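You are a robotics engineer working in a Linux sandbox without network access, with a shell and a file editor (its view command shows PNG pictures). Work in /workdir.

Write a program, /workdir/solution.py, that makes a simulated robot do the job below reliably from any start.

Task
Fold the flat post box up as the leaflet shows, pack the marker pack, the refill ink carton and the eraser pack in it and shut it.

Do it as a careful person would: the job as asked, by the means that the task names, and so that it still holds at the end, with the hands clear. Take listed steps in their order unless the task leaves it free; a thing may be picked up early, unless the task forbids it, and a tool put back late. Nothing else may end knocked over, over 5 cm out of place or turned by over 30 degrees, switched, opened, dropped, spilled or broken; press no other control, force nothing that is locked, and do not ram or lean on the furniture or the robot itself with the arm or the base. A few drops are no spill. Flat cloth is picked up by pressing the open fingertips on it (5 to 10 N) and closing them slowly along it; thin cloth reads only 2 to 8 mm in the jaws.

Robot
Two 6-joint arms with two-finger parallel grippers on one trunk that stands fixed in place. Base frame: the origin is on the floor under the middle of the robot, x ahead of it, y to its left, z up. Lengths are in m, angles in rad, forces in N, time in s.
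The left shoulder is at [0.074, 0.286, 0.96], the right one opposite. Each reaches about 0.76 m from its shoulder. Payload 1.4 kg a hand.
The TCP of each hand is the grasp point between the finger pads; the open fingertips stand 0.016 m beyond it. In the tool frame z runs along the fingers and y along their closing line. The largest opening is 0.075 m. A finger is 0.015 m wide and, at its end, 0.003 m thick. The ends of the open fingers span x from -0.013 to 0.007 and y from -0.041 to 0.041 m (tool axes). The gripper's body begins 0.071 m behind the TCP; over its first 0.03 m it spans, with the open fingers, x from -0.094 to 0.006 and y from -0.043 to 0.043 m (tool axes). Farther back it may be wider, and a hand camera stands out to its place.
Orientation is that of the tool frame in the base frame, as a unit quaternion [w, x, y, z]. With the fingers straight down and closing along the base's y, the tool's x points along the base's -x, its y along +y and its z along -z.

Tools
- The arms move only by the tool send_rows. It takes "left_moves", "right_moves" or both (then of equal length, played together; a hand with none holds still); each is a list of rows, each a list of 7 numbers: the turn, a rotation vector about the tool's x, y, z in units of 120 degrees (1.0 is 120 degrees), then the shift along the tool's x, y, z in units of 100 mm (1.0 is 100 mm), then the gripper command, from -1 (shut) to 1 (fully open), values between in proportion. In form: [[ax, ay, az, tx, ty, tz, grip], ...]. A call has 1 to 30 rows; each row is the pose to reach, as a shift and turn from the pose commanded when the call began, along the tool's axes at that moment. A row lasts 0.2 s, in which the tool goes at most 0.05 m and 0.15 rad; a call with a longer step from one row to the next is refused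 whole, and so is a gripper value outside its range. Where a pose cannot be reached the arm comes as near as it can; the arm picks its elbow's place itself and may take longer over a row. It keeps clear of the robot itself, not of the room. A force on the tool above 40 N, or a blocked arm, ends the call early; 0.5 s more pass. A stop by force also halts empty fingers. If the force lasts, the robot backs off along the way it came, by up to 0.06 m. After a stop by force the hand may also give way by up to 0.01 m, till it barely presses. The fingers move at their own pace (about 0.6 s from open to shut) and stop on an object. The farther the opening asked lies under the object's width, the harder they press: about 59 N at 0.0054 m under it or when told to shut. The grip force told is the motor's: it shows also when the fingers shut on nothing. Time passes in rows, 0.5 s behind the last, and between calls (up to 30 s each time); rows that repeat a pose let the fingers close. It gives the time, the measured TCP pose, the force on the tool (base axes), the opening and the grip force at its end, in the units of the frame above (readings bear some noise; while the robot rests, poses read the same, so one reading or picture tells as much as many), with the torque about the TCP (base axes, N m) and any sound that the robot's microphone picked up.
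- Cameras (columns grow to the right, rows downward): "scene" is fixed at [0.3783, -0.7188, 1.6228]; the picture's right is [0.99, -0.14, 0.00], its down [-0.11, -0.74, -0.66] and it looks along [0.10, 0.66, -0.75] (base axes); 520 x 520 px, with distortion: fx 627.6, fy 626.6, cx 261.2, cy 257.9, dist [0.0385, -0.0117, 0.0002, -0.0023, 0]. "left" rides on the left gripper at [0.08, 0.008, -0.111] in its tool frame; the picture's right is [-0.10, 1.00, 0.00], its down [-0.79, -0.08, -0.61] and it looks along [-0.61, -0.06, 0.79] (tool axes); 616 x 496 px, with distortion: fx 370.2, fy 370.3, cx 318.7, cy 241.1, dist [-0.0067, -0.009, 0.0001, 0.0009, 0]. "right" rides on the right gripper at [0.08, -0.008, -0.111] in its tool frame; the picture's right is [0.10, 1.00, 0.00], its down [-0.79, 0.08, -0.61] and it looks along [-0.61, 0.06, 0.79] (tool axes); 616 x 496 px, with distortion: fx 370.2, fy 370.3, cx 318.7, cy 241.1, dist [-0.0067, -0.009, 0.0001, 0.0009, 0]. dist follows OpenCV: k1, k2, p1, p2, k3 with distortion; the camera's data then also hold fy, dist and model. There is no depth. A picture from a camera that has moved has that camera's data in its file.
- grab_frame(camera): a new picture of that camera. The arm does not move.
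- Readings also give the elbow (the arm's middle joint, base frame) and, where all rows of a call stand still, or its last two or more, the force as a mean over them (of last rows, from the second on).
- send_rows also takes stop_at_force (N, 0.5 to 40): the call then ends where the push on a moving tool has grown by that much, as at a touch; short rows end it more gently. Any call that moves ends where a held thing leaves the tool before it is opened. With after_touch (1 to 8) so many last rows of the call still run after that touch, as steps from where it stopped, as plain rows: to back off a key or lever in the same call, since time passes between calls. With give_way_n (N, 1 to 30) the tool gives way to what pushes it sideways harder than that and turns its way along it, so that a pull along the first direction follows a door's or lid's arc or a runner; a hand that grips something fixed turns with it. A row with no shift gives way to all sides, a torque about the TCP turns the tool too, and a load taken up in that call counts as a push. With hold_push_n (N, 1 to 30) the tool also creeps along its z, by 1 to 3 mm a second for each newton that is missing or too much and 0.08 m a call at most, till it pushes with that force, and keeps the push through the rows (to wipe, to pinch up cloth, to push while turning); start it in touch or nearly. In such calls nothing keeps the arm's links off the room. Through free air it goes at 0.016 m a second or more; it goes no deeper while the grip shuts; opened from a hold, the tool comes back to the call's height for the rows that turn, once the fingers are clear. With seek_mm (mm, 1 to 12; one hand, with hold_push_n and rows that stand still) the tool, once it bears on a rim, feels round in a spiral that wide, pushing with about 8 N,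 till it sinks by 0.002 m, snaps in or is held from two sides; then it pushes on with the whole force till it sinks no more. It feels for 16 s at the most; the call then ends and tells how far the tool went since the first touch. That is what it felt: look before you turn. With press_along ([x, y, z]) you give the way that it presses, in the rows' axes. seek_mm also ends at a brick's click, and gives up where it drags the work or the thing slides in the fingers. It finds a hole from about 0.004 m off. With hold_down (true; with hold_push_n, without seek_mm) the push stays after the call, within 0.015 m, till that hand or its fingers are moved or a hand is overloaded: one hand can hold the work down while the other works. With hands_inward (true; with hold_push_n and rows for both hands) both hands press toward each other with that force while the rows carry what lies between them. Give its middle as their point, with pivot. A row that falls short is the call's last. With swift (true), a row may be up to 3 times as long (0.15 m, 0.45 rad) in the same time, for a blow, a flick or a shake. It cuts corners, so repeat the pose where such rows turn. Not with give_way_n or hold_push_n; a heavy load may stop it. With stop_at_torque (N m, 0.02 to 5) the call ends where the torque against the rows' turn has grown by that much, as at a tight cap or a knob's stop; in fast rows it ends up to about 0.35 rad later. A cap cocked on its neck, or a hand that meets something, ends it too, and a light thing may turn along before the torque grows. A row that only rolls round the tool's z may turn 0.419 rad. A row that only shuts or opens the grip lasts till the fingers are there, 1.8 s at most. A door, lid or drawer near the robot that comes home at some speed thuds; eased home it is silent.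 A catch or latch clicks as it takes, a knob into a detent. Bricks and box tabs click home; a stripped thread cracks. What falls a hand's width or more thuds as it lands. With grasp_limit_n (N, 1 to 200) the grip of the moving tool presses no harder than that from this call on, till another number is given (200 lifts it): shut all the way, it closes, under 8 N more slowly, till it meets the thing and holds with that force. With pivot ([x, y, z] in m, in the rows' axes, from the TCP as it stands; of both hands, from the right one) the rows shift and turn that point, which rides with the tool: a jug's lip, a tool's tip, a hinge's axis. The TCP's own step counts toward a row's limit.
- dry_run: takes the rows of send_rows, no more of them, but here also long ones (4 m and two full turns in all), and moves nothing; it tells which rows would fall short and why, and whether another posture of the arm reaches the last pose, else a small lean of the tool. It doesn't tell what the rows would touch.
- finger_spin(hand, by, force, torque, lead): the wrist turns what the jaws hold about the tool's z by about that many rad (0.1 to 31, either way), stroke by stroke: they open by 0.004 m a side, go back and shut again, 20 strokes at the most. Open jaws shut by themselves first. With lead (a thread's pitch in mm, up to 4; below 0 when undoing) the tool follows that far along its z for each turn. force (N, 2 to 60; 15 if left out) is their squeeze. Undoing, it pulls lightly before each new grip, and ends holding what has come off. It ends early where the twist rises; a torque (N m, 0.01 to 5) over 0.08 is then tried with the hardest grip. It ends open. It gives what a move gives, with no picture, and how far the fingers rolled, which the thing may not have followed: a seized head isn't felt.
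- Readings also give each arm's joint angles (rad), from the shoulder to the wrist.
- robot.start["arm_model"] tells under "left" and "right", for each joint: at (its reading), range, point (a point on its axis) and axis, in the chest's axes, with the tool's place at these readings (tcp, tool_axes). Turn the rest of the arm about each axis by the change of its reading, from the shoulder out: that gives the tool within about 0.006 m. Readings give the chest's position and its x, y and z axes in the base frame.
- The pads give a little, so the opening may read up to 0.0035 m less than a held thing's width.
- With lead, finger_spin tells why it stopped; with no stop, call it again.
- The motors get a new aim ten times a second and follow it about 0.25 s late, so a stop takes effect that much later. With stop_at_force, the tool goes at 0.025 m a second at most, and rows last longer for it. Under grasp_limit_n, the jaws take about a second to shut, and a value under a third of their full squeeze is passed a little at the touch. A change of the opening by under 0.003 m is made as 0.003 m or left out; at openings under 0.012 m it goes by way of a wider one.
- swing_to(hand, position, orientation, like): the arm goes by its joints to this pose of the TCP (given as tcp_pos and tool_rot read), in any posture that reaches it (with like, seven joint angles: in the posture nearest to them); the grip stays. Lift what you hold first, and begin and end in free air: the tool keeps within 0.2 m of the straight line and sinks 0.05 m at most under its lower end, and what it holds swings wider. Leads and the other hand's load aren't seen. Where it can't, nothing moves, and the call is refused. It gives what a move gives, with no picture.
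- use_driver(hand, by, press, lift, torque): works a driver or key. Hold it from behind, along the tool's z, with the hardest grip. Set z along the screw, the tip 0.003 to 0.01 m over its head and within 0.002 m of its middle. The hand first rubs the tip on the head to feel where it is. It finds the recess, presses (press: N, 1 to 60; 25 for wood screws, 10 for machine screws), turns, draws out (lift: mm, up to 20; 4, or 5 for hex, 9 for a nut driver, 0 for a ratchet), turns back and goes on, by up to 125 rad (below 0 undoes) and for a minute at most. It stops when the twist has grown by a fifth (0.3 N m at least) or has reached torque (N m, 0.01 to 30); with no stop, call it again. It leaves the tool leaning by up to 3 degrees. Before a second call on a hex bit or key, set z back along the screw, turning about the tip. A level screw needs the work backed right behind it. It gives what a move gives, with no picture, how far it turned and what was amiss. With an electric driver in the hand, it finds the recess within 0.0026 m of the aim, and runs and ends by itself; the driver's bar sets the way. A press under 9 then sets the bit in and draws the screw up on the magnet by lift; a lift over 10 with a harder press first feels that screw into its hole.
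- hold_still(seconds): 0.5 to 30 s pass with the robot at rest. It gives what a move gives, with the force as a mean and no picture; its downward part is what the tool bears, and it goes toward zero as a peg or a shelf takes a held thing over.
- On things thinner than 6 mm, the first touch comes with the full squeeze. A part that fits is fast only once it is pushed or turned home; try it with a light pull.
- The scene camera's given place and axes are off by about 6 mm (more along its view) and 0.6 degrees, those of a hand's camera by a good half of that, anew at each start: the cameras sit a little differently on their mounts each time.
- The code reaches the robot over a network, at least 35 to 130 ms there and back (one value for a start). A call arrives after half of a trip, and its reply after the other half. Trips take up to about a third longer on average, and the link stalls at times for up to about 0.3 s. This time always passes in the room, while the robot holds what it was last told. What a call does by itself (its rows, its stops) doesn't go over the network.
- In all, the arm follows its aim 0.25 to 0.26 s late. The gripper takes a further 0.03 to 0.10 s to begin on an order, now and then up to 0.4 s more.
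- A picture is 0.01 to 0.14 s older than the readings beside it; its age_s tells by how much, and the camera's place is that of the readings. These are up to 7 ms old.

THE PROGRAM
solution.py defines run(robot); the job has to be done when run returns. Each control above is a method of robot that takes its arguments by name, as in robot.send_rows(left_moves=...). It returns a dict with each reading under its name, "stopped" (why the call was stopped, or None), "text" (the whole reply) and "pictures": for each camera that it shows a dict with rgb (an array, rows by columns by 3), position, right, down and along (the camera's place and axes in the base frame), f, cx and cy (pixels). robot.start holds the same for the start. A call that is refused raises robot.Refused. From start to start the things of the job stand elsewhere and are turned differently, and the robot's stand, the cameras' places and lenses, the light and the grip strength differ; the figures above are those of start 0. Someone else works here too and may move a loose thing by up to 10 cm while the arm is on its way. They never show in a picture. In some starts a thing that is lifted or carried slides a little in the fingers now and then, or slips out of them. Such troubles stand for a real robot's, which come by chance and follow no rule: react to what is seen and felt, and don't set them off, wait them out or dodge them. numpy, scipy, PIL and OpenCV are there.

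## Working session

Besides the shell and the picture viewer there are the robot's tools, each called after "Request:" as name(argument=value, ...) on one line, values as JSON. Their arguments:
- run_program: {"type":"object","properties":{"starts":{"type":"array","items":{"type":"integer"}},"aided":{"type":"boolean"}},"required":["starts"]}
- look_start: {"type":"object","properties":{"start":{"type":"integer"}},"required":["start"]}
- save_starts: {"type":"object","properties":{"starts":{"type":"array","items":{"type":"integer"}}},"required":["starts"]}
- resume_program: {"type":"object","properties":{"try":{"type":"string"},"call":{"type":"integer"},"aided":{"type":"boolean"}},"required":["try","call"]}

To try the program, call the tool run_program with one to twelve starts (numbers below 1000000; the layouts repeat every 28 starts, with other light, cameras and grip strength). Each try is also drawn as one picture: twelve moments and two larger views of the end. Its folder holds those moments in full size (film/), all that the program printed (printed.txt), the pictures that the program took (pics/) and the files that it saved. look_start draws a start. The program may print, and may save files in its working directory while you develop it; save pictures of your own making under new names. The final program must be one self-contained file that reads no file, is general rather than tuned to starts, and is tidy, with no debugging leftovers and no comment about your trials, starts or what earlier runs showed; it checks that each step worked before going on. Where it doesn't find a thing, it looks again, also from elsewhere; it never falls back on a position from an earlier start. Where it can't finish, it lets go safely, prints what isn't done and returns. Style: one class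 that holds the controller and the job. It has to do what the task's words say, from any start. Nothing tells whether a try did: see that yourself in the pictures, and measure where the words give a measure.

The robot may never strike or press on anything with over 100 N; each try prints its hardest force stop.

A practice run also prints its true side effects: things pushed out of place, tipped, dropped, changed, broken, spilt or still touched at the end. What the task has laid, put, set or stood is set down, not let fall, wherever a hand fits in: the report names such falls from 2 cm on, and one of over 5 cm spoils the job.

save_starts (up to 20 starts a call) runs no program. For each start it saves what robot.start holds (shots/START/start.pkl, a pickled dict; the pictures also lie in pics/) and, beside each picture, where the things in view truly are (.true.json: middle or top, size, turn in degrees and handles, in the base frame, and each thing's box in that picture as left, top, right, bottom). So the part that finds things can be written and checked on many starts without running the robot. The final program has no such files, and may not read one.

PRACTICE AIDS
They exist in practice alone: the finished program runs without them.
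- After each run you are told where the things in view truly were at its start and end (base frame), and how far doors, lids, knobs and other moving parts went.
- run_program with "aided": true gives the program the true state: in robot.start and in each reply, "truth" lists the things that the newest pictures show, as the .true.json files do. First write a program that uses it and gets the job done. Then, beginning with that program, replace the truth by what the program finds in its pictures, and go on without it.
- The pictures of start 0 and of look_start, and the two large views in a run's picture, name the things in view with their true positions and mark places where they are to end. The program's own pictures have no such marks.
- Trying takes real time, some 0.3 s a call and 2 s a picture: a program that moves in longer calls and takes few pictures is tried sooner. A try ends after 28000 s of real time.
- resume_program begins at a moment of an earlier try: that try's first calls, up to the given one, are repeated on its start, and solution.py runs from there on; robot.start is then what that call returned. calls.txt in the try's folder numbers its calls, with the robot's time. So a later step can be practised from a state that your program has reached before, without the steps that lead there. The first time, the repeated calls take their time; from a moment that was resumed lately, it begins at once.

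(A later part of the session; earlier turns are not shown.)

View /workdir/v/a.png

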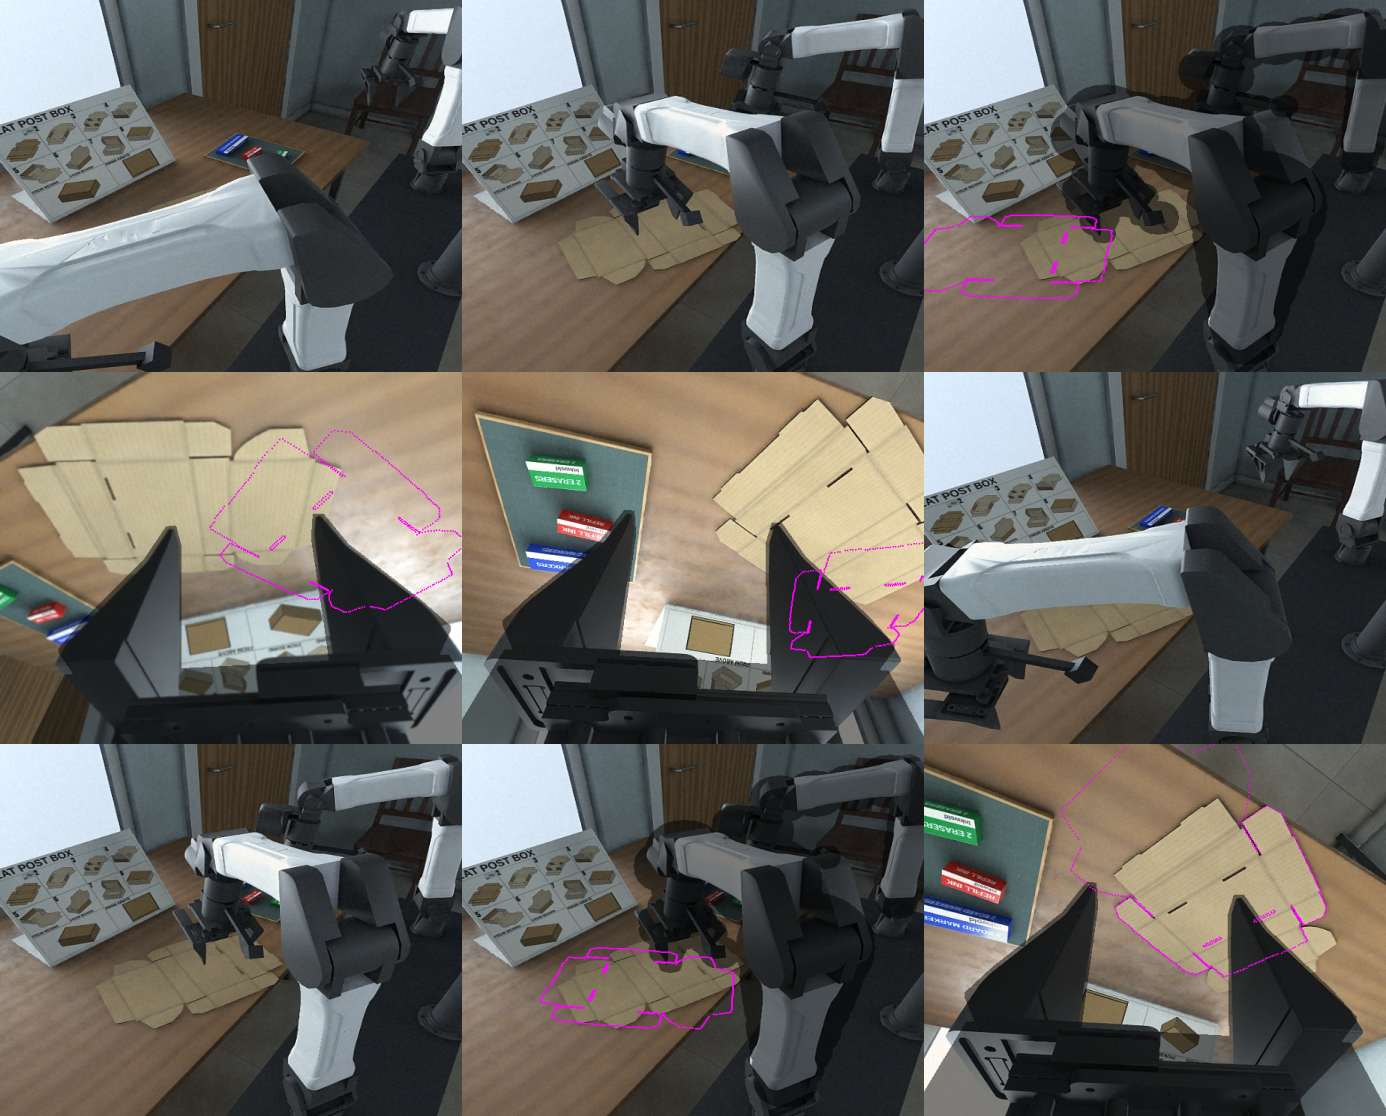

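```bash
cd /workdir && wc -l src/*.py && cat src/a_geometry.py
```

```text
   352 src/a_geometry.py
    59 src/a_hunt.py
   342 src/a_paths.py
   272 src/b_control.py
   325 src/c_vision.py
   238 src/c_zplan.py
   253 src/d_fold.py
   113 src/e_pack.py
  1954 total
"""Folds a flat post box, packs three goods in it and shuts it.

Lengths are in mm, hinge angles in degrees, joint angles in rad and forces in N. The box frame
has its origin on the table under the middle of the base: u runs toward the lid, v to the left.
"""
import re
from collections import namedtuple
from contextlib import suppress
from itertools import permutations, product, starmap
from operator import itemgetter

import cv2
import numpy as np
from scipy.ndimage import binary_fill_holes, binary_opening, distance_transform_edt
from scipy.optimize import least_squares
from scipy.spatial.transform import Rotation

U, V, UP = np.eye(3)
TABLE = 740.0


# ---------------------------------------------------------------- rigid motions

def unit(v):
    return v / np.linalg.norm(v, axis=-1, keepdims=True)


def dot(a, b):
    return (a * b).sum(-1)


def rot(axis, degrees=1.0):
    return cv2.Rodrigues(np.asarray(axis, float) * np.radians(degrees))[0]


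def turn_of(R):
    """Rotation vector in degrees."""
    return np.degrees(Rotation.from_matrix(R[:3, :3]).as_rotvec())


def pose(R=np.eye(3), p=(0, 0, 0)):
    T = np.eye(4)
    T[:3, :3], T[:3, 3] = R, p
    return T


def inv(T):
    return pose(T[:3, :3].T, -T[:3, :3].T @ T[:3, 3])


def apply(T, points):
    return np.asarray(points, float) @ T[:3, :3].T + T[:3, 3]


def about(point, axis, degrees):
    """Turns round a line; degrees may be an array."""
    angle, X = np.radians(degrees)[..., None, None], np.zeros((4, 4))
    X[:3, :3] = [[0, -axis[2], axis[1]], [axis[2], 0, -axis[0]], [-axis[1], axis[0], 0]]
    X[:3, 3] = -X[:3, :3] @ point
    return np.eye(4) + np.sin(angle) * X + (1 - np.cos(angle)) * (X @ X)


def blend(A, B, share):
    return pose(A[:3, :3] @ rot(turn_of(inv(A) @ B), share), A[:3, 3] + (B - A)[:3, 3] * share)


def on_table(x, y, heading):
    T = about(UP, UP, heading)
    T[..., 0, 3], T[..., 1, 3], T[..., 2, 3] = x, y, TABLE
    return T


def wrap(degrees):
    return (degrees + 180) % 360 - 180


# ---------------------------------------------------------------- the arms

SIDE = {"left": 1, "right": -1}
OTHER = {"left": "right", "right": "left"}
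LOWEST = np.array([-2.58, -1.536, 0.035, -1.536, 0.035, -2.059])
HIGHEST = np.array([3.02, 2.059, 3.054, 1.536, 3.107, 2.059])
PARKED = np.array([-0.85, 0.15, 1.65, 1.2, 1.57, 0.0])
STIFFNESS = np.array([75, 75, 75, 36, 15, 11]) * 1000.0  # N mm / rad
DEAD_BAND = np.array([4.4, 16, 8.5, 10, 10.5, 7.5]) / 1000  # friction, as joint lag
DROOP = np.array([0, 2.5, 1, 0, 0, 0]) / 1000
OPEN = 75.0
TIP = 16.0  # the fingertips lie this far beyond the TCP
TOE, HEEL = 7.0, -6.0  # ends of the flat fingertip along the tool's x
FINGER = np.array([(-31, 0, -19), (HEEL, 0, TIP), (TOE, 0, TIP), (TOE, 2.7, TIP), (TOE, 7.5, -11),
                   (TOE, 21.7, -45)])  # outline as the hand's own camera sees it
FINGER_BALLS = np.array([(0, 0, 2, 14), (-15, 0, -24, 24), (-55, 0, -48, 26), (-8, 0, -52, 24),
                         (-84, 0, -52, 18)], float)
BODY_BALLS = np.array([(-20, 0, -82, 40), (-68, 0, -82, 40), (-44, 0, -122, 33), (-44, 0, -166, 40),
                       (85, 0, -120, 22), (35, 0, -115, 14)], float)
LINK_RADII = np.array([43, 45, 42, 42, 48, 55, 50, 45], float)
PLATFORM = np.array([(-20, 0, 878), (150, 400, 25)], float)  # middle and half size


def solve(hand, T, offsets=0.0):
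    """Joint angles for tool poses, their distance from the limits, and points along the links."""
    s, x, z = SIDE[hand], T[..., :3, 0], T[..., :3, 2]
    base, upper, fore = np.array([60, 300 * s, 960.0]), 264.0, 252.24
    wrist = T[..., :3, 3] - 166.3 * z - 44 * x
    out = unit((wrist - base) * [1, 1, 0])

    def ray(angle):
        return out * np.sin(angle)[..., None] + UP * np.cos(angle)[..., None]

    pitch = np.arctan2(-z[..., 2], dot(z, out))
    far = dot(wrist - base, out) - 20 - 74 * np.cos(pitch)
    high = wrist[..., 2] - base[2] + 74 * np.sin(pitch)
    span = np.hypot(far, high)
    lift = np.arctan2(far, high) - np.arccos(
        np.clip((upper ** 2 + span ** 2 - fore ** 2) / (2 * upper * span), -1, 1))
    bend = np.arccos(np.clip((span ** 2 - upper ** 2 - fore ** 2) / (2 * upper * fore), -1, 1))
    slope = lift + bend + 0.24017 - np.pi / 2
    q = np.stack([-s * np.arctan2(out[..., 1], out[..., 0]), lift, bend + 0.24017, pitch - slope,
                  np.pi / 2 + s * np.arcsin(np.clip(dot(z, np.cross(UP, out)), -1, 1)),
                  -s * np.arctan2(dot(np.cross(x, ray(pitch)), z), -dot(x, ray(pitch)))], -1)
    margin = np.minimum(np.minimum(q - offsets - LOWEST, HIGHEST - q + offsets).min(-1),
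                        (upper + fore - 6 - span) / 180)
    elbow, joint = base + 20 * out + upper * ray(lift), wrist - 74 * ray(pitch + np.pi / 2)
    forearm = [joint + (elbow + 60 * ray(slope) - joint) * f for f in (0, 0.25, 0.5, 0.75)]
    links = [wrist + 60 * ray(pitch), *forearm, *(elbow - share * upper * ray(lift) for share in (0, 0.25, 0.5))]
    return q, margin, np.stack(links, -2)


def forward(hand, q):
    """Tool poses and Jacobians at these joint angles."""
    s, T, lines = SIDE[hand], np.eye(4), []
    places = [(60, 960), (80, 960), (80, 1224), (325, 1284), (399, 1284), (434.3, 1284)]
    angles = np.moveaxis(np.degrees(q) - [0, 0, 90, 0, 90, 0], -1, 0)
    for (x, z), axis, angle in zip(places, (-s * UP, V, V, V, s * UP, -s * U), angles):
        T = T @ about((x, 300 * s, z), axis, angle)
        lines.append([T @ (x, 300 * s, z, 1), T @ (*axis, 0)])
    points, axes = np.moveaxis(lines, 0, -2)[..., :3]
    T = T @ pose(rot(V, 90), (565.3, 300 * s, 1240))
    return T, np.swapaxes(np.concatenate([np.cross(axes, T[..., None, :3, 3] - points), axes], -1), -1, -2)


def led(hand, T, force, offsets):
    """The poses that have to be commanded for the fingertips to exert these forces."""
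    q = solve(hand, T)[0] - offsets
    return forward(hand, q + (force[..., None] * forward(hand, q)[1][..., :3, :]).sum(-2) / STIFFNESS)[0]


def arm_balls(hand, T, opening, offsets=0.0):
    """Joint margin and balls (x, y, z, radius) that cover the fingers, the hand and the arm."""
    _, margin, links = solve(hand, T, offsets)
    local = np.vstack([FINGER_BALLS, FINGER_BALLS, BODY_BALLS])
    jaw = np.repeat([0.5, -0.5, 0], [len(FINGER_BALLS), len(FINGER_BALLS), len(BODY_BALLS)])
    middles = local[:, :3] @ np.swapaxes(T[..., :3, :3], -1, -2) + T[..., None, :3, 3]
    middles = middles + np.multiply.outer(opening, jaw)[..., None] * T[..., None, :3, 1]
    middles = np.concatenate([middles, links], -2)
    radii = np.broadcast_to(np.r_[local[:, 3], LINK_RADII], middles.shape[:-1])
    return margin, np.concatenate([middles, radii[..., None]], -1)


def gap(a, b):
    """Smallest distance between two sets of balls."""
    p, q = a[..., :3], b[..., :3]
    squares = dot(p, p)[..., :, None] + dot(q, q)[..., None, :] - 2 * p @ np.swapaxes(q, -1, -2)
    return (np.sqrt(np.abs(squares)) - a[..., :, None, 3] - b[..., None, :, 3]).min((-1, -2), initial=1000)


def from_base(hand, points):
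    """The level way from an arm's base to points."""
    return points[..., :2] - (60, 300 * SIDE[hand])


def bearing(way):
    return np.degrees(np.arctan2(way[1], way[0]))


def off_body(balls):
    """How far the balls are outside the margin that the robot keeps round its platform."""
    distances = np.linalg.norm(np.maximum(np.abs(balls[..., :3] - PLATFORM[0]) - PLATFORM[1], 0), axis=-1)
    return (distances - balls[..., 3]).min(-1) - 34


def stance(heading=0.0, pitch=0.0, lean=0.0):
    """Tool axes: fingers down and closing across the heading, then pointing ahead by pitch and
    to the left by lean."""
    return rot(UP, heading) @ rot(U, lean) @ rot(V, 180 - pitch)


def aim(R, point, opening, force=(0, 0, 0), at=None, lead=0.0):
    """A waypoint: the middle between the fingertips (or a spot that much nearer to their toes) is
    at the point and exerts the force, there or at another point."""
    T = pose(R, point - R @ [lead, 0, TIP])
    return T, np.r_[opening, force, np.cross((point if at is None else at) - T[:3, 3], force)]


def lowest(R):
    """Where the fingertip is lowest, between heel and toe."""
    return np.clip(-60 * R[2, 0], HEEL / 2, TOE)


def shifted(waypoint, shift=(0, 0, 0), opening=None):
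    """The same waypoint moved along, without its force."""
    T, effort = waypoint
    return pose(p=shift) @ T, np.r_[effort[0] if opening is None else opening, np.zeros(6)]


# ---------------------------------------------------------------- the box

CARD = 2.8


def cut_blank():
    """Name -> parent, point on the hinge, hinge axis and flat outline of each panel."""
    def mirror(points):
        return [(u, -v) for u, v in points[::-1]]

    def strip(parent, u, axis, *half):
        return parent, np.array([u, 0, CARD / 2]), axis, [*half, *mirror(half)]

    panels = {"base": strip(None, 0, V, (61.6, 91.5), (-61.6, 91.5)),
              "front": strip("base", -61.6, V, (-61.6, 92.8), (-109.6, 92.8)),
              "top": strip("front", -109.6, V, (-109.6, 89.2), (-116.5, 89.2)),
              "inner": strip("top", -116.5, V, (-116.5, 89.2), (-163.7, 86.3)),
              "back": strip("base", 61.6, -V, (109.6, 92), (61.6, 92)),
              "lid": strip("back", 109.6, -V, (222.8, 87.5), (109.6, 87.5)),
              "flap": strip("lid", 222.8, -V, (262.8, 71), (222.8, 82.5))}
    side = [(58.2, 91.5), (58.2, 139.8), (-58.3, 139.8), (-58.3, 91.5)]
    front_ear = [(-58.3, 94.6), (-58.3, 138.3), (-99.5, 138.3), (-119.3, 127.5), (-119.3, 94.6)]
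    back_ear = [(113.5, 94.6), (113.5, 127.5), (94.5, 138.3), (58.2, 138.3), (58.2, 94.6)]
    wing = [(215.7, 87.5), (201, 127.6), (158, 127.6), (135, 114), (122, 103), (117.3, 95.5),
            (115.3, 87.5)]
    for which, s in SIDE.items():
        for name, parent, u, v, axis, outline in (
                ("side", "base", 0, 91.5, s * U, side),
                ("front ear", which + " side", -58.3, 91.5, V, front_ear),
                ("back ear", which + " side", 58.2, 91.5, -V, back_ear),
                ("wing", "lid", 175, 86.8, s * U, wing)):
            panels[f"{which} {name}"] = (parent, np.array([u, v * s, CARD / 2]), axis,
                                         outline if s > 0 else mirror(outline))
    return panels


PANELS = cut_blank()
NAMES = list(PANELS)
HINGES = NAMES[1:]
WINGS = [which + " wing" for which in SIDE]


def carries(hinge, panel):
    return panel is not None and (panel == hinge or carries(hinge, PANELS[panel][0]))


CARRIED = np.array([[carries(hinge, panel) for hinge in HINGES] for panel in NAMES])


def sample_edges():
    """Rows of panel number, u, v, outward direction and 'is a cut' along all edges of the blank."""
    def ring(points):
        return list(zip(points, points[1:] + points[:1]))

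    edges = []
    for name, (_, _, _, outline) in PANELS.items():
        creases = [PANELS[h][1:3] for h in HINGES if name in (h, PANELS[h][0])]
        for a, b in ring(outline):
            cut = not any(max(abs(np.cross([*end, 0] - point, axis)[2]) for end in (a, b)) < 1
                          for point, axis in creases)
            if name == "inner" and cut and a[0] == b[0]:
                edges += [(name, (a[0] - tab, v), (a[0] - tab, w), True) for v, w, tab in (
                    (86, 68, 0), (65, 35, 2.7), (32, -32, 0), (-35, -65, 2.7), (-68, -86, 0))]
            else:
                edges.append((name, a, b, cut))
    for v, w in ((32, 68.7), (-68.7, -32)):
        slot = [(-58.3, v), (-58.3, w), (-53.3, w), (-53.3, v)]
        edges += [("base", a, b, True) for a, b in ring(slot)]
    rows = []
    for name, a, b, cut in edges:
        way = np.subtract(b, a)
        count = max(1, int(np.linalg.norm(way) / 4))
        rows += [(NAMES.index(name), *(a + way * f), unit(way)[1], -unit(way)[0], cut)
                 for f in (np.arange(count) + 0.5) / count]
    return np.array(rows)


EDGES = sample_edges()


def panel_poses(angles):
    """Poses of all panels in the box frame."""
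    poses = {"base": np.eye(4)}
    for name, angle in zip(HINGES, angles):
        parent, point, axis, _ = PANELS[name]
        poses[name] = poses[parent] @ about(point, axis, angle)
    return np.array(list(poses.values()))


def visible_cuts(poses, eye):
    """Points on the cut edges that the eye sees, the edges' directions, the outward directions
    and the panel numbers. Once the lid's outside shows, the creases on top of the box count too."""
    eyes, tops = np.array([apply(inv(T), eye) for T in poses]), [NAMES.index("lid"), NAMES.index("top")]
    rows = EDGES[(EDGES[:, 5] > 0) | np.isin(EDGES[:, 0], tops) & (eyes[tops[0], 2] < 0)]
    panel = rows[:, 0].astype(int)
    face = np.where(eyes[panel, 2] > CARD / 2, CARD, 0)
    points = np.einsum("nij,nj->ni", poses[panel, :3], np.c_[rows[:, 1:3], face, np.ones(len(rows))])
    outward = np.einsum("nij,nj->ni", poses[panel, :3, :2], rows[:, 3:5])
    seen = np.ones(len(rows), bool)
    for i, name in enumerate(NAMES):
        local, corners = apply(inv(poses[i]), points), np.array(PANELS[name][3], float)
        normals = unit(np.roll(corners, -1, 0) - corners)[:, ::-1] * [1, -1]
        for z in (0, CARD):
            share = (z - local[:, 2]) / (eyes[i, 2] - local[:, 2] + 1e-9)
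            hit = local[:, :2] + share[:, None] * (eyes[i, :2] - local[:, :2])
            inside = (hit @ normals.T - dot(corners, normals)).max(1) < 0.5
            seen &= ~(inside & (share > 0.004) & (share < 1) & (panel != i))
    along = np.cross(poses[panel, :3, 2], outward)
    return points[seen], along[seen], outward[seen], panel[seen]


# ---------------------------------------------------------------- pictures

def told_pose(picture):
    a, _, b = np.linalg.svd(np.column_stack([picture[k] for k in ("right", "down", "along")]))
    return pose(a @ b, np.array(picture["position"]) * 1000)


def project(picture, camera, points):
    """Pixels of points; far outside the picture for points that the camera can't see."""
    local = apply(inv(camera), points)
    depth = np.maximum(local[..., 2], 1)
    x, y = local[..., 0] / depth + 100 * (depth < 20), local[..., 1] / depth
    k1, k2, p1, p2, _ = picture["dist"]
    r2 = np.minimum(x * x + y * y, 2)
    gain = 1 + k1 * r2 + k2 * r2 * r2 + 2 * np.clip(p1 * y + p2 * x, -0.1, 0.1)
    return np.stack([(x * gain + p2 * r2) * picture["f"] + picture["cx"],
                     (y * gain + p1 * r2) * picture["fy"] + picture["cy"]], -1)


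def sample(image, pixels):
    """Values of an image at a grid of pixels; zero outside."""
    return cv2.remap(image, np.clip(pixels, -9, 9999).astype("f4"), None, cv2.INTER_LINEAR)


def edge_normals(picture, camera, points, along):
    pixels = project(picture, camera, points)
    return pixels, unit(project(picture, camera, points + along) - pixels + 1e-9)[:, ::-1] * [1, -1]


def edge_strength(inside, outside):
    """How much two sets of features (see BoxPacker.features) look like the rim of a card face."""
    step = np.linalg.norm(inside[..., :3] - outside[..., :3], axis=-1)
    weight = np.minimum(inside[..., 4], outside[..., 4])
    return step * weight * (1 - 0.5 * outside[..., 3] * (outside[..., 0] > inside[..., 0]))
```

```bash
cd /workdir && cat src/c_vision.py
```

```text
    # ------------------------------------------------------------ seeing the box

    def grab(self, camera):
        picture = dict(self.robot.grab_frame(camera=camera)["pictures"][camera], camera=camera)
        if camera in SIDE:
            picture["joints"] = solve(camera, told_pose(picture) @ inv(self.mount[camera]))[0]
            picture["opening"] = self.opening(camera)
            if picture["opening"] > 25 and len(self.mount_shifts[camera]) < 7 and not len(self.load):
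                self.mount_shifts[camera].append(self.measure_mount(picture))
                self.mount_error[camera] = np.median(self.mount_shifts[camera], 0)
        return dict(picture, shown=self.unhidden(picture, self.camera_pose(picture)))

    def camera_pose(self, picture, errors=None):
        camera = picture["camera"]
        errors = self.state[ERRORS[camera]] if errors is None else errors
        if camera not in SIDE:
            return told_pose(picture) @ pose(rot(errors[3:]), errors[:3])
        return (self.true_pose(camera, picture["joints"], errors) @ pose(p=self.mount_error[camera])
                @ self.mount[camera])

    def measure_mount(self, picture):
        """How far a hand's camera sits off its told place, from the outline of the fingers."""
        points, along = [], []
        for s in (-1, 1):
            for a, b, count in zip(FINGER, FINGER[1:], (10, 5, 2, 10, 8)):
                points += list((np.linspace(a, b, count + 2)[1:-1] + V * picture["opening"] / 2) * [1, s, 1])
                along += [unit(b - a) * [s, 1, s]] * count
        points, mount, shift = np.array(points), self.mount[picture["camera"]], np.zeros(3)
        red = cv2.GaussianBlur(picture["rgb"][..., 0].astype("f4"), (0, 0), 0.7)
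        for reach in (24, 16, 10, 6, 4, 3, 2):
            pixels, normals = edge_normals(picture, mount, points - shift, np.array(along))
            offsets = np.arange(-reach - 1, reach + 1.01, 0.25)
            profile = sample(red, pixels[:, None] + offsets[:, None] * normals[:, None])
            found = pixels + normals * offsets[4:-4][(profile[:, 8:] - profile[:, :-8]).argmax(1), None]
            shift = least_squares(lambda d: dot(project(picture, mount, points - d) - found, normals),
                                  shift, loss="soft_l1", f_scale=reach / 6).x
        return shift

    def unhidden(self, picture, camera):
        """Mask of the pixels that the arms don't cover."""
        mask = np.ones(picture["rgb"].shape[:2], "u1")
        for hand in SIDE:
            if hand == picture["camera"]:
                mount = pose(p=self.mount_error[hand]) @ self.mount[hand]
                finger = np.vstack([(-60, 0, -60), FINGER, (TOE, 25, -56), (-40, 25, -60)]) + V * picture["opening"] / 2
                body = [(-1, -62, -61), (-1, 62, -61), (-1, 62, -120), (-1, -62, -120)]
                for outline in (finger, finger * [1, -1, 1], body, *self.load):
                    cv2.fillPoly(mask, [project(picture, mount, outline).astype("i4")], 0)
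                continue
            balls = arm_balls(hand, self.box @ self.tool(hand), self.opening(hand))[1]
            balls = np.vstack([balls, np.linspace(balls[-3], 2 * balls[-1] - balls[-3], 7)])  # down the upper arm
            for ball, pixel in zip(balls, project(picture, camera, balls[:, :3])):
                if np.abs(pixel).max() < 1500:
                    radius = 1.1 * ball[3] * picture["f"] / max(apply(inv(camera), ball[:3])[2], 20)
                    cv2.circle(mask, (int(pixel[0]), int(pixel[1])), int(radius), 0, -1)
        return cv2.erode(mask, np.ones((7, 7), "u1"))

    def features(self, picture, camera):
        """Per pixel: brightness, two tints, likeness to the card, and whether it is unhidden."""
        r, g, b = cv2.split(cv2.GaussianBlur(picture["rgb"].astype("f4"), (0, 0), 0.7))
        mask = picture["shown"].astype("f4")
        layers = np.dstack([g, (g - r) / (g + r + 30), (b - g) / (b + g + 30), mask])
        poses = self.box @ panel_poses(self.state[FOLDS])[EDGES[:, 0].astype(int)]
        faces = np.einsum("nij,nj->ni", poses[:, :3], np.c_[EDGES[:, 1:3] - 20 * EDGES[:, 3:5], np.ones((len(EDGES), 2))])
        seen = sample(layers, project(picture, camera, faces)[None])[0]
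        seen = seen[(seen[:, 3] > 0.99) & (seen[:, 0] > 25) & (seen[:, 0] < 245)]
        if len(seen) < 20:
            return None
        card = np.median(seen[seen[:, 1] >= np.percentile(seen[:, 1], 30)], 0)
        layers = (layers[..., :3] - card[:3]) / [card[0], 0.17, 0.33]
        like = np.exp(-0.5 * (layers[..., 1] / 0.2) ** 2 - 0.5 * (layers[..., 2] / 0.25) ** 2)
        like *= np.clip((layers[..., 0] + 0.7) / 0.2, 0, 1)
        return np.dstack([layers, like, mask]).astype("f4")

    def rough_fit(self, picture, camera, features):
        """Searches the place of the box, then hinge after hinge, as far as they are in doubt."""
        shrink = 2 if picture["camera"] in SIDE else 1
        small = cv2.resize(features, None, fx=1 / shrink, fy=1 / shrink, interpolation=cv2.INTER_AREA)
        grid = np.dstack(np.meshgrid(np.arange(small.shape[1]), np.arange(small.shape[0])))
        votes = []
        for angle in np.arange(16) * np.pi / 8:
            normal = np.array([np.cos(angle), np.sin(angle)])
            strength = edge_strength(sample(small, grid - normal), sample(small, grid + normal))
            strength = np.minimum(strength / 0.25, 1) ** 2 * sample(small[..., 3], grid - 2 * normal)
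            strength = np.mean([sample(strength.astype("f4"), grid + k * normal[::-1] * [1, -1])
                                for k in (-4, -2, 0, 2, 4)], 0)
            votes.append(cv2.blur(cv2.dilate(strength, np.ones((3, 3), "u1")), (3, 3)) - 0.25 * small[..., 4])
        votes = np.pad(votes, ((0, 0), (1, 1), (1, 1)))

        def score(points, along, outward):
            pixels = project(picture, camera, points)
            normals = (project(picture, camera, points + along) - pixels)[..., ::-1] * [1, -1]
            normals *= np.sign(dot(project(picture, camera, points + outward) - pixels, normals))[..., None]
            way = np.round(np.arctan2(normals[..., 1], normals[..., 0]) * 8 / np.pi).astype(int) % 16
            cell = np.clip((pixels + 0.5) // shrink + 1, 0, np.array(votes.shape[:0:-1]) - 1).astype(int)
            return votes[way, cell[..., 1], cell[..., 0]].sum(-1)

        def known_cuts():
            *edges, panel = visible_cuts(on_table(*guess[PLACE]) @ panel_poses(guess[FOLDS]), camera[:3, 3])
            return [values[~CARRIED[panel][:, unsure].any(1)] for values in edges]

        guess, spread = self.state[:FOLDS.stop].copy(), np.sqrt(np.diag(self.doubt))
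        unsure = spread[FOLDS] > 4
        if spread[:2].max() > 3:
            points, along, outward = known_cuts()
            steps = np.arange(-2.5 * spread[0], 2.5 * spread[0] + 1, max(2.5, spread[0] / 8))
            shifts = np.array([(x, y, 0) for x in steps for y in steps])
            best, start = -np.inf, guess[PLACE].copy()
            for turn in np.arange(-2.5 * spread[2], 2.5 * spread[2] + 0.5, max(1.3, spread[2] / 6)):
                T = about(self.box[:3, 3], UP, turn)
                total = 2 * score(apply(T, points[::2]) + shifts[:, None], along[::2] @ T[:3, :3].T, outward[::2] @ T[:3, :3].T)
                total -= dot(shifts, shifts) / spread[0] ** 2 + (turn / spread[2]) ** 2
                if total.max() > best:
                    best, guess[PLACE] = total.max(), start + shifts[total.argmax()] + UP * turn
        for k in np.flatnonzero(unsure):
            i, unsure[k] = FOLDS.start + k, False
            angles = self.state[i] + np.arange(-3 * spread[i], 3 * spread[i] + 1, 1.5 if CARRIED[:, k].sum() > 3 else 2.5)
            totals = []
            for guess[i] in angles:
                totals.append(score(*known_cuts()) - 0.3 * ((guess[i] - self.state[i]) / spread[i]) ** 2)
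            guess[i] = angles[np.argmax(totals)]
        return guess

    def fit(self, picture):
        """Updates the state from the cut edges in a picture. Returns how well each point on them matches."""
        start, errors = self.camera_pose(picture), ERRORS[picture["camera"]]
        features = self.features(picture, start)
        if features is None:
            return np.zeros(1)
        # The fit works on the box's state and a small motion of the camera.
        link = np.vstack([np.eye(FOLDS.stop, len(self.state)), np.zeros((6, len(self.state)))])
        for i, nudge in enumerate(np.eye(errors.stop - errors.start) * 0.1):
            change = inv(start) @ self.camera_pose(picture, self.state[errors] + nudge)
            link[-6:, errors.start + i] = np.r_[change[:3, 3], turn_of(change)] / 0.1
        noise = np.r_[[1e-4] * FOLDS.stop, np.array([0.5] * 3 + [0.02] * 3) * (1 if "joints" in picture else 0.02)]
        prior = link @ self.doubt @ link.T + np.diag(noise)
        stiffness = np.linalg.inv(prior)
        delta = np.r_[self.rough_fit(picture, start, features) - self.state[:FOLDS.stop], np.zeros(6)]
        for width in (20, 12, 7, 4, 2.5, 1.5, 1, 1)[0 if np.trace(prior[-3:, -3:]) > 4 else 3:]:
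            now, camera = self.state[:FOLDS.stop] + delta[:-6], start @ pose(rot(delta[-3:]), delta[-6:-3])
            poses = on_table(*now[PLACE]) @ panel_poses(now[FOLDS])
            edges = visible_cuts(poses, camera[:3, 3])
            shown = sample(features[..., 4], project(picture, camera, edges[0])[None])[0] > 0.99
            if shown.sum() < 30:
                return np.zeros(1)
            points, along, outward, panel = (values[shown] for values in edges)
            pixels, normals = edge_normals(picture, camera, points, along)
            normals *= np.sign(dot(project(picture, camera, points + outward) - pixels, normals))[:, None]
            offsets = np.arange(-2 * width - 5, 2 * width + 5.01, 0.5)
            profile = np.mean([sample(features, project(picture, camera, points + k * along)[:, None]
                                      + offsets[:, None] * normals[:, None]) for k in (-1.5, 0, 1.5)], 0)
            strength = edge_strength(profile[:, 3:-7], profile[:, 7:-3])
            peaks = (strength[:, 1:-1] >= strength[:, :-2]) & (strength[:, 1:-1] > strength[:, 2:])
            peaks = peaks * np.minimum(strength[:, 1:-1] / 0.15, 1) ** 2 * profile[:, :-12, 3]
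            slope = np.stack([dot(project(picture, camera, points + 0.1 * e) - pixels, normals) / 0.1
                              for e in np.eye(3)], 1)
            pivots = [(poses[0, :3, 3], UP)]
            pivots += [(apply(T, PANELS[h][1]), T[:3, :3] @ PANELS[h][2]) for h, T in zip(HINGES, poses[1:])]
            pivots += [(camera[:3, 3], -axis) for axis in camera[:3, :3].T]
            turns = np.radians([dot(slope, np.cross(axis, points - origin)) for origin, axis in pivots]).T
            J = np.c_[slope[:, :2], turns[:, 0], turns[:, 1:-3] * CARRIED[panel], -slope @ camera[:3, :3], turns[:, -3:]]
            variance = width ** 2 + 0.3 * dot(slope, slope)
            change = np.zeros_like(delta)
            for _ in range(4):
                weights = peaks * np.exp(-0.5 * (offsets[6:-6] - (J @ change)[:, None]) ** 2 / variance[:, None])
                misses = weights @ offsets[6:-6] / (weights.sum(1) + 1e-9)
                match = weights.sum(1) / (weights.sum(1) + 0.15)
                share = np.bincount(panel, match, len(NAMES)) / (np.bincount(panel, None, len(NAMES)) + 2)
                pull = J.T * (match * (share[panel] > 0.3) / variance / 4)
                change = np.linalg.solve(pull @ J + stiffness, pull @ misses - stiffness @ delta)
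            delta += change
        if match.mean() < MATCH:
            return np.zeros(1)
        gain = self.doubt @ link.T @ stiffness
        self.state += gain @ delta
        self.doubt -= gain @ (prior - np.linalg.inv(pull @ J + stiffness)) @ gain.T
        self.doubt = (self.doubt + self.doubt.T) / 2
        return match

    def look(self, camera, *guesses, earlier=()):
        """Fits the box to a new picture, from whichever guess at its hinges suits that and the earlier ones
        best, and searches farther round if none suits well. Returns the share of the edges found, or 0."""
        self.picture = self.grab(camera)
        pictures, before = [self.picture, *earlier], (self.state, self.doubt)

        def attempt(guess, order, moved=False):
            self.state, self.doubt = map(np.copy, before)
            self.expect_folds(13, **guess)
            if moved:
                self.expect_place(42)
            matches = {i: self.fit(pictures[i]) for i in order}
            score = sum((match - MATCH).sum() for match in matches.values())
            score = (0.6 * score - 8 if moved else score) - 1.5 * (guess in guesses[1:])
            return score, matches[0].mean(), guess, self.state, self.doubt

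        best = max(starmap(attempt, product(guesses or [{}], permutations(range(len(pictures))))), key=itemgetter(0))
        if best[1] < 0.6:
            best = max(best, attempt(best[2], [0], True), key=itemgetter(0))
        _, match, _, self.state, self.doubt = best
        self.match = match
        return match

    def top_view(self, pictures):
        """Colours of the map's cells, each from the scene picture in which the arms are farthest from
        it or else from a hand's, and whether they are seen at all."""
        views, rooms = [], []
        for picture in pictures:
            pixels = project(picture, self.camera_pose(picture), MAP)
            views.append(sample(cv2.GaussianBlur(picture["rgb"].astype("f4"), (0, 0), 1.0), pixels))
            room = sample(np.pad(distance_transform_edt(picture["shown"])[4:-4, 4:-4], 4).astype("f4"), pixels)
            rooms.append(np.minimum(room, 9.5) if picture["camera"] in SIDE else room)
        return np.choose(np.argmax(rooms, 0)[..., None], views), np.max(rooms, 0) > 9

    def find_blank(self, view, seen):
        """The blank is warm in colour like the table, but less red."""
        r, g, b = cv2.split(view)
        warm, green = seen & (r > 1.08 * b + 4), (g - r) / (g + r + 10)
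        wood = np.percentile(green[warm], 35)
        evidence = warm * np.clip((green - wood) / 0.06, 0, 1)
        self.expect_place(6, best_place(evidence, [panel[3] for panel in PANELS.values()], range(-180, 180, 4)))

    def map_table(self, view, shown, seen):
        """Finds the table's front edge and the tray; whatever else is not bare wood may be tall."""
        r, g, b = cv2.split(view)
        blank = stamp([panel[3] for panel in PANELS.values()], self.state[PLACE]) > 0
        warmth = (r - b) / (r + b + 10)
        warm = (warmth > np.median(warmth[blank & seen]) - 0.1) & (r > 0.3 * np.median(r[blank & seen]))
        edge = MAP[..., 0] - MAP[np.argmax((warm & seen).sum(1) > 0.6 * seen.sum(1) + 10), 0, 0]
        felt = ~warm & (edge > 0) & (g > 1.15 * r) & (g < np.median(g[blank & seen]))
        evidence = shown * (felt + 2 * sum(painted(view, name) for name in GOODS) - 0.5 * warm)
        self.tray = best_place(evidence, [rectangle(*TRAY)], range(0, 180, 5))
        tray = distance_from(stamp([rectangle(*TRAY)], self.tray) > 0)
        other = binary_fill_holes(seen & ~warm & ~blank & (edge > 40) & (tray > 40))
        tall = distance_from(binary_opening(other, iterations=4))
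        self.ground = np.dstack([edge, np.min([tray, tall, MAP[..., 0] - PLATFORM[:, 0].sum()], 0), tall])

    def survey(self):
        """Looks at the table with the arms in several postures, and finds the blank and the free room."""
        for swings in ((-0.85, 0.3), (-0.5, 0.5), (-1.1, 0.0)):
            views = []
            for swing in swings:
                for hand in SIDE:
                    self.travel(hand, (forward(hand, np.r_[swing, PARKED[1:]])[0], [OPEN]), np.eye(4))
                views.append(self.grab("scene"))
            self.find_blank(*self.top_view(views))
            seen = [self.look(camera) for camera in ERRORS]
            if np.count_nonzero(seen) > 1:
                return self.map_table(*self.top_view(views + [self.grab(hand) for hand in SIDE]), self.top_view(views)[1])
        raise RuntimeError("could not find the flat box")

    def lying(self, places):
        """Frames under goods that lie at these places: on the tray, or else on the card or the table."""
        T = on_table(*np.transpose(places))
        on_tray = (np.abs(apply(inv(on_table(*self.tray)), T[..., :3, 3])) < np.array(TRAY) / 2 + 15).all(-1)
        T[..., 2, 3] += TRAY[2] if on_tray.mean() > 0.5 else CARD
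        return T

    def spot(self, name, picture):
        """Fits one of the goods to the pixels that have its colour or are white. Returns whether it was seen."""
        camera, rgb = self.camera_pose(picture), cv2.GaussianBlur(picture["rgb"].astype("f4"), (0, 0), 0.7)
        shown = picture["shown"]
        paint = (painted(rgb, name) * shown).astype("f4")
        edge, _, tall = self.room(MAP)
        heat = cv2.GaussianBlur(sample(paint, project(picture, camera, MAP + 18 * UP)) * (edge > 0) * (tall > 0), (0, 0), 5)
        if heat.max() < 0.07:
            return False
        place = np.r_[MAP[np.unravel_index(heat.argmax(), MAP_SIZE)][:2], 0]
        around = rgb[cv2.dilate(paint, np.ones((41, 41))) > cv2.dilate(paint, np.ones((9, 9)))]
        pale = rgb[..., 2] > np.maximum(min(1.35 * np.median(around[:, 2]), 235), 0.87 * rgb[..., 1])
        pale &= ~np.any([painted(rgb, other) for other in GOODS], 0)
        evidence = shown * cv2.morphologyEx(np.select([paint > 0, pale], [1, 0.4], -0.5), cv2.MORPH_CLOSE, np.ones((3, 3)))
        for reach, turn, count in ((GOODS[name][0] / 4, 90, 19), (12, 15, 7), (6, 7, 7), (3, 3, 7), (1.5, 1.5, 7)):
            steps = np.linspace(-reach, reach, 7)
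            places = place + np.array(list(product(steps, steps, np.linspace(-turn, turn, count))))
            corners = np.einsum("nij,kj->nki", self.lying(places)[:, :3], np.c_[CORNERS * GOODS[name], np.ones(8)])
            total, _ = coverage(evidence, project(picture, camera, corners))
            place = places[total.argmax()]
        visible, area = coverage(shown, project(picture, camera, corners[[total.argmax()]]))
        if total.max() < 0.24 * max(visible[0], area[0] / 2):
            return False
        self.goods[name] = place
        return True

    def peer(self, hand, point):
        """Brings a hand's camera over a point on the table."""
        out = from_base(hand, point)
        T = pose(stance(bearing(out)), (*point[:2] - out + unit(out) * np.clip(np.hypot(*out) - 70, 240, 430), 0))
        self.park(OTHER[hand])
        self.travel(hand, (self.raised(hand, T, TABLE + 190), [OPEN]), np.eye(4))

    def refind(self, *guesses):
        """Looks for the box with the arms out of the way, and then from above."""
        self.hands_off()
        for hand in SIDE:
            self.park(hand)
        self.expect_place()
        guesses = guesses or ({}, *self.guesses)
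        seen = [self.picture] if self.look("scene", *guesses) else []
        for i, hand in enumerate(sorted(SIDE, key=lambda hand: -SIDE[hand] * self.box[1, 3])):
            self.peer(hand, self.box[:3, 3])
            if any(guesses):
                self.expect_place()
            if self.look(hand, *guesses, earlier=seen[i:] * any(guesses)):
                return
        if not seen:
            raise RuntimeError("lost sight of the box")

    def inspect(self, hand, panel, *guesses):
        """Looks at what a step has made of a panel's hinges; from elsewhere too if that stays in doubt."""
        hinges, self.guesses = CARRIED[NAMES.index(panel)], list(filter(None, guesses))
        self.expect_place()
        for camera in (hand, "scene"):
            if self.look(camera, *guesses) > 0.55 and hinges @ self.doubt[FOLDS, FOLDS] @ hinges < 36:
                return
        self.refind(*guesses)

    def seek(self, name):
        """Looks for one of the goods over the tray, round the box and all over the table."""
        for point in (self.goods.get(name, self.tray), self.box[:3, 3], self.tray):
            for hand in sorted(SIDE, key=lambda hand: -SIDE[hand] * point[1]):
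                self.peer(hand, point)
                if self.spot(name, self.grab(hand)) or self.spot(name, self.grab("scene")):
                    return
        raise RuntimeError("could not find the " + name)
```

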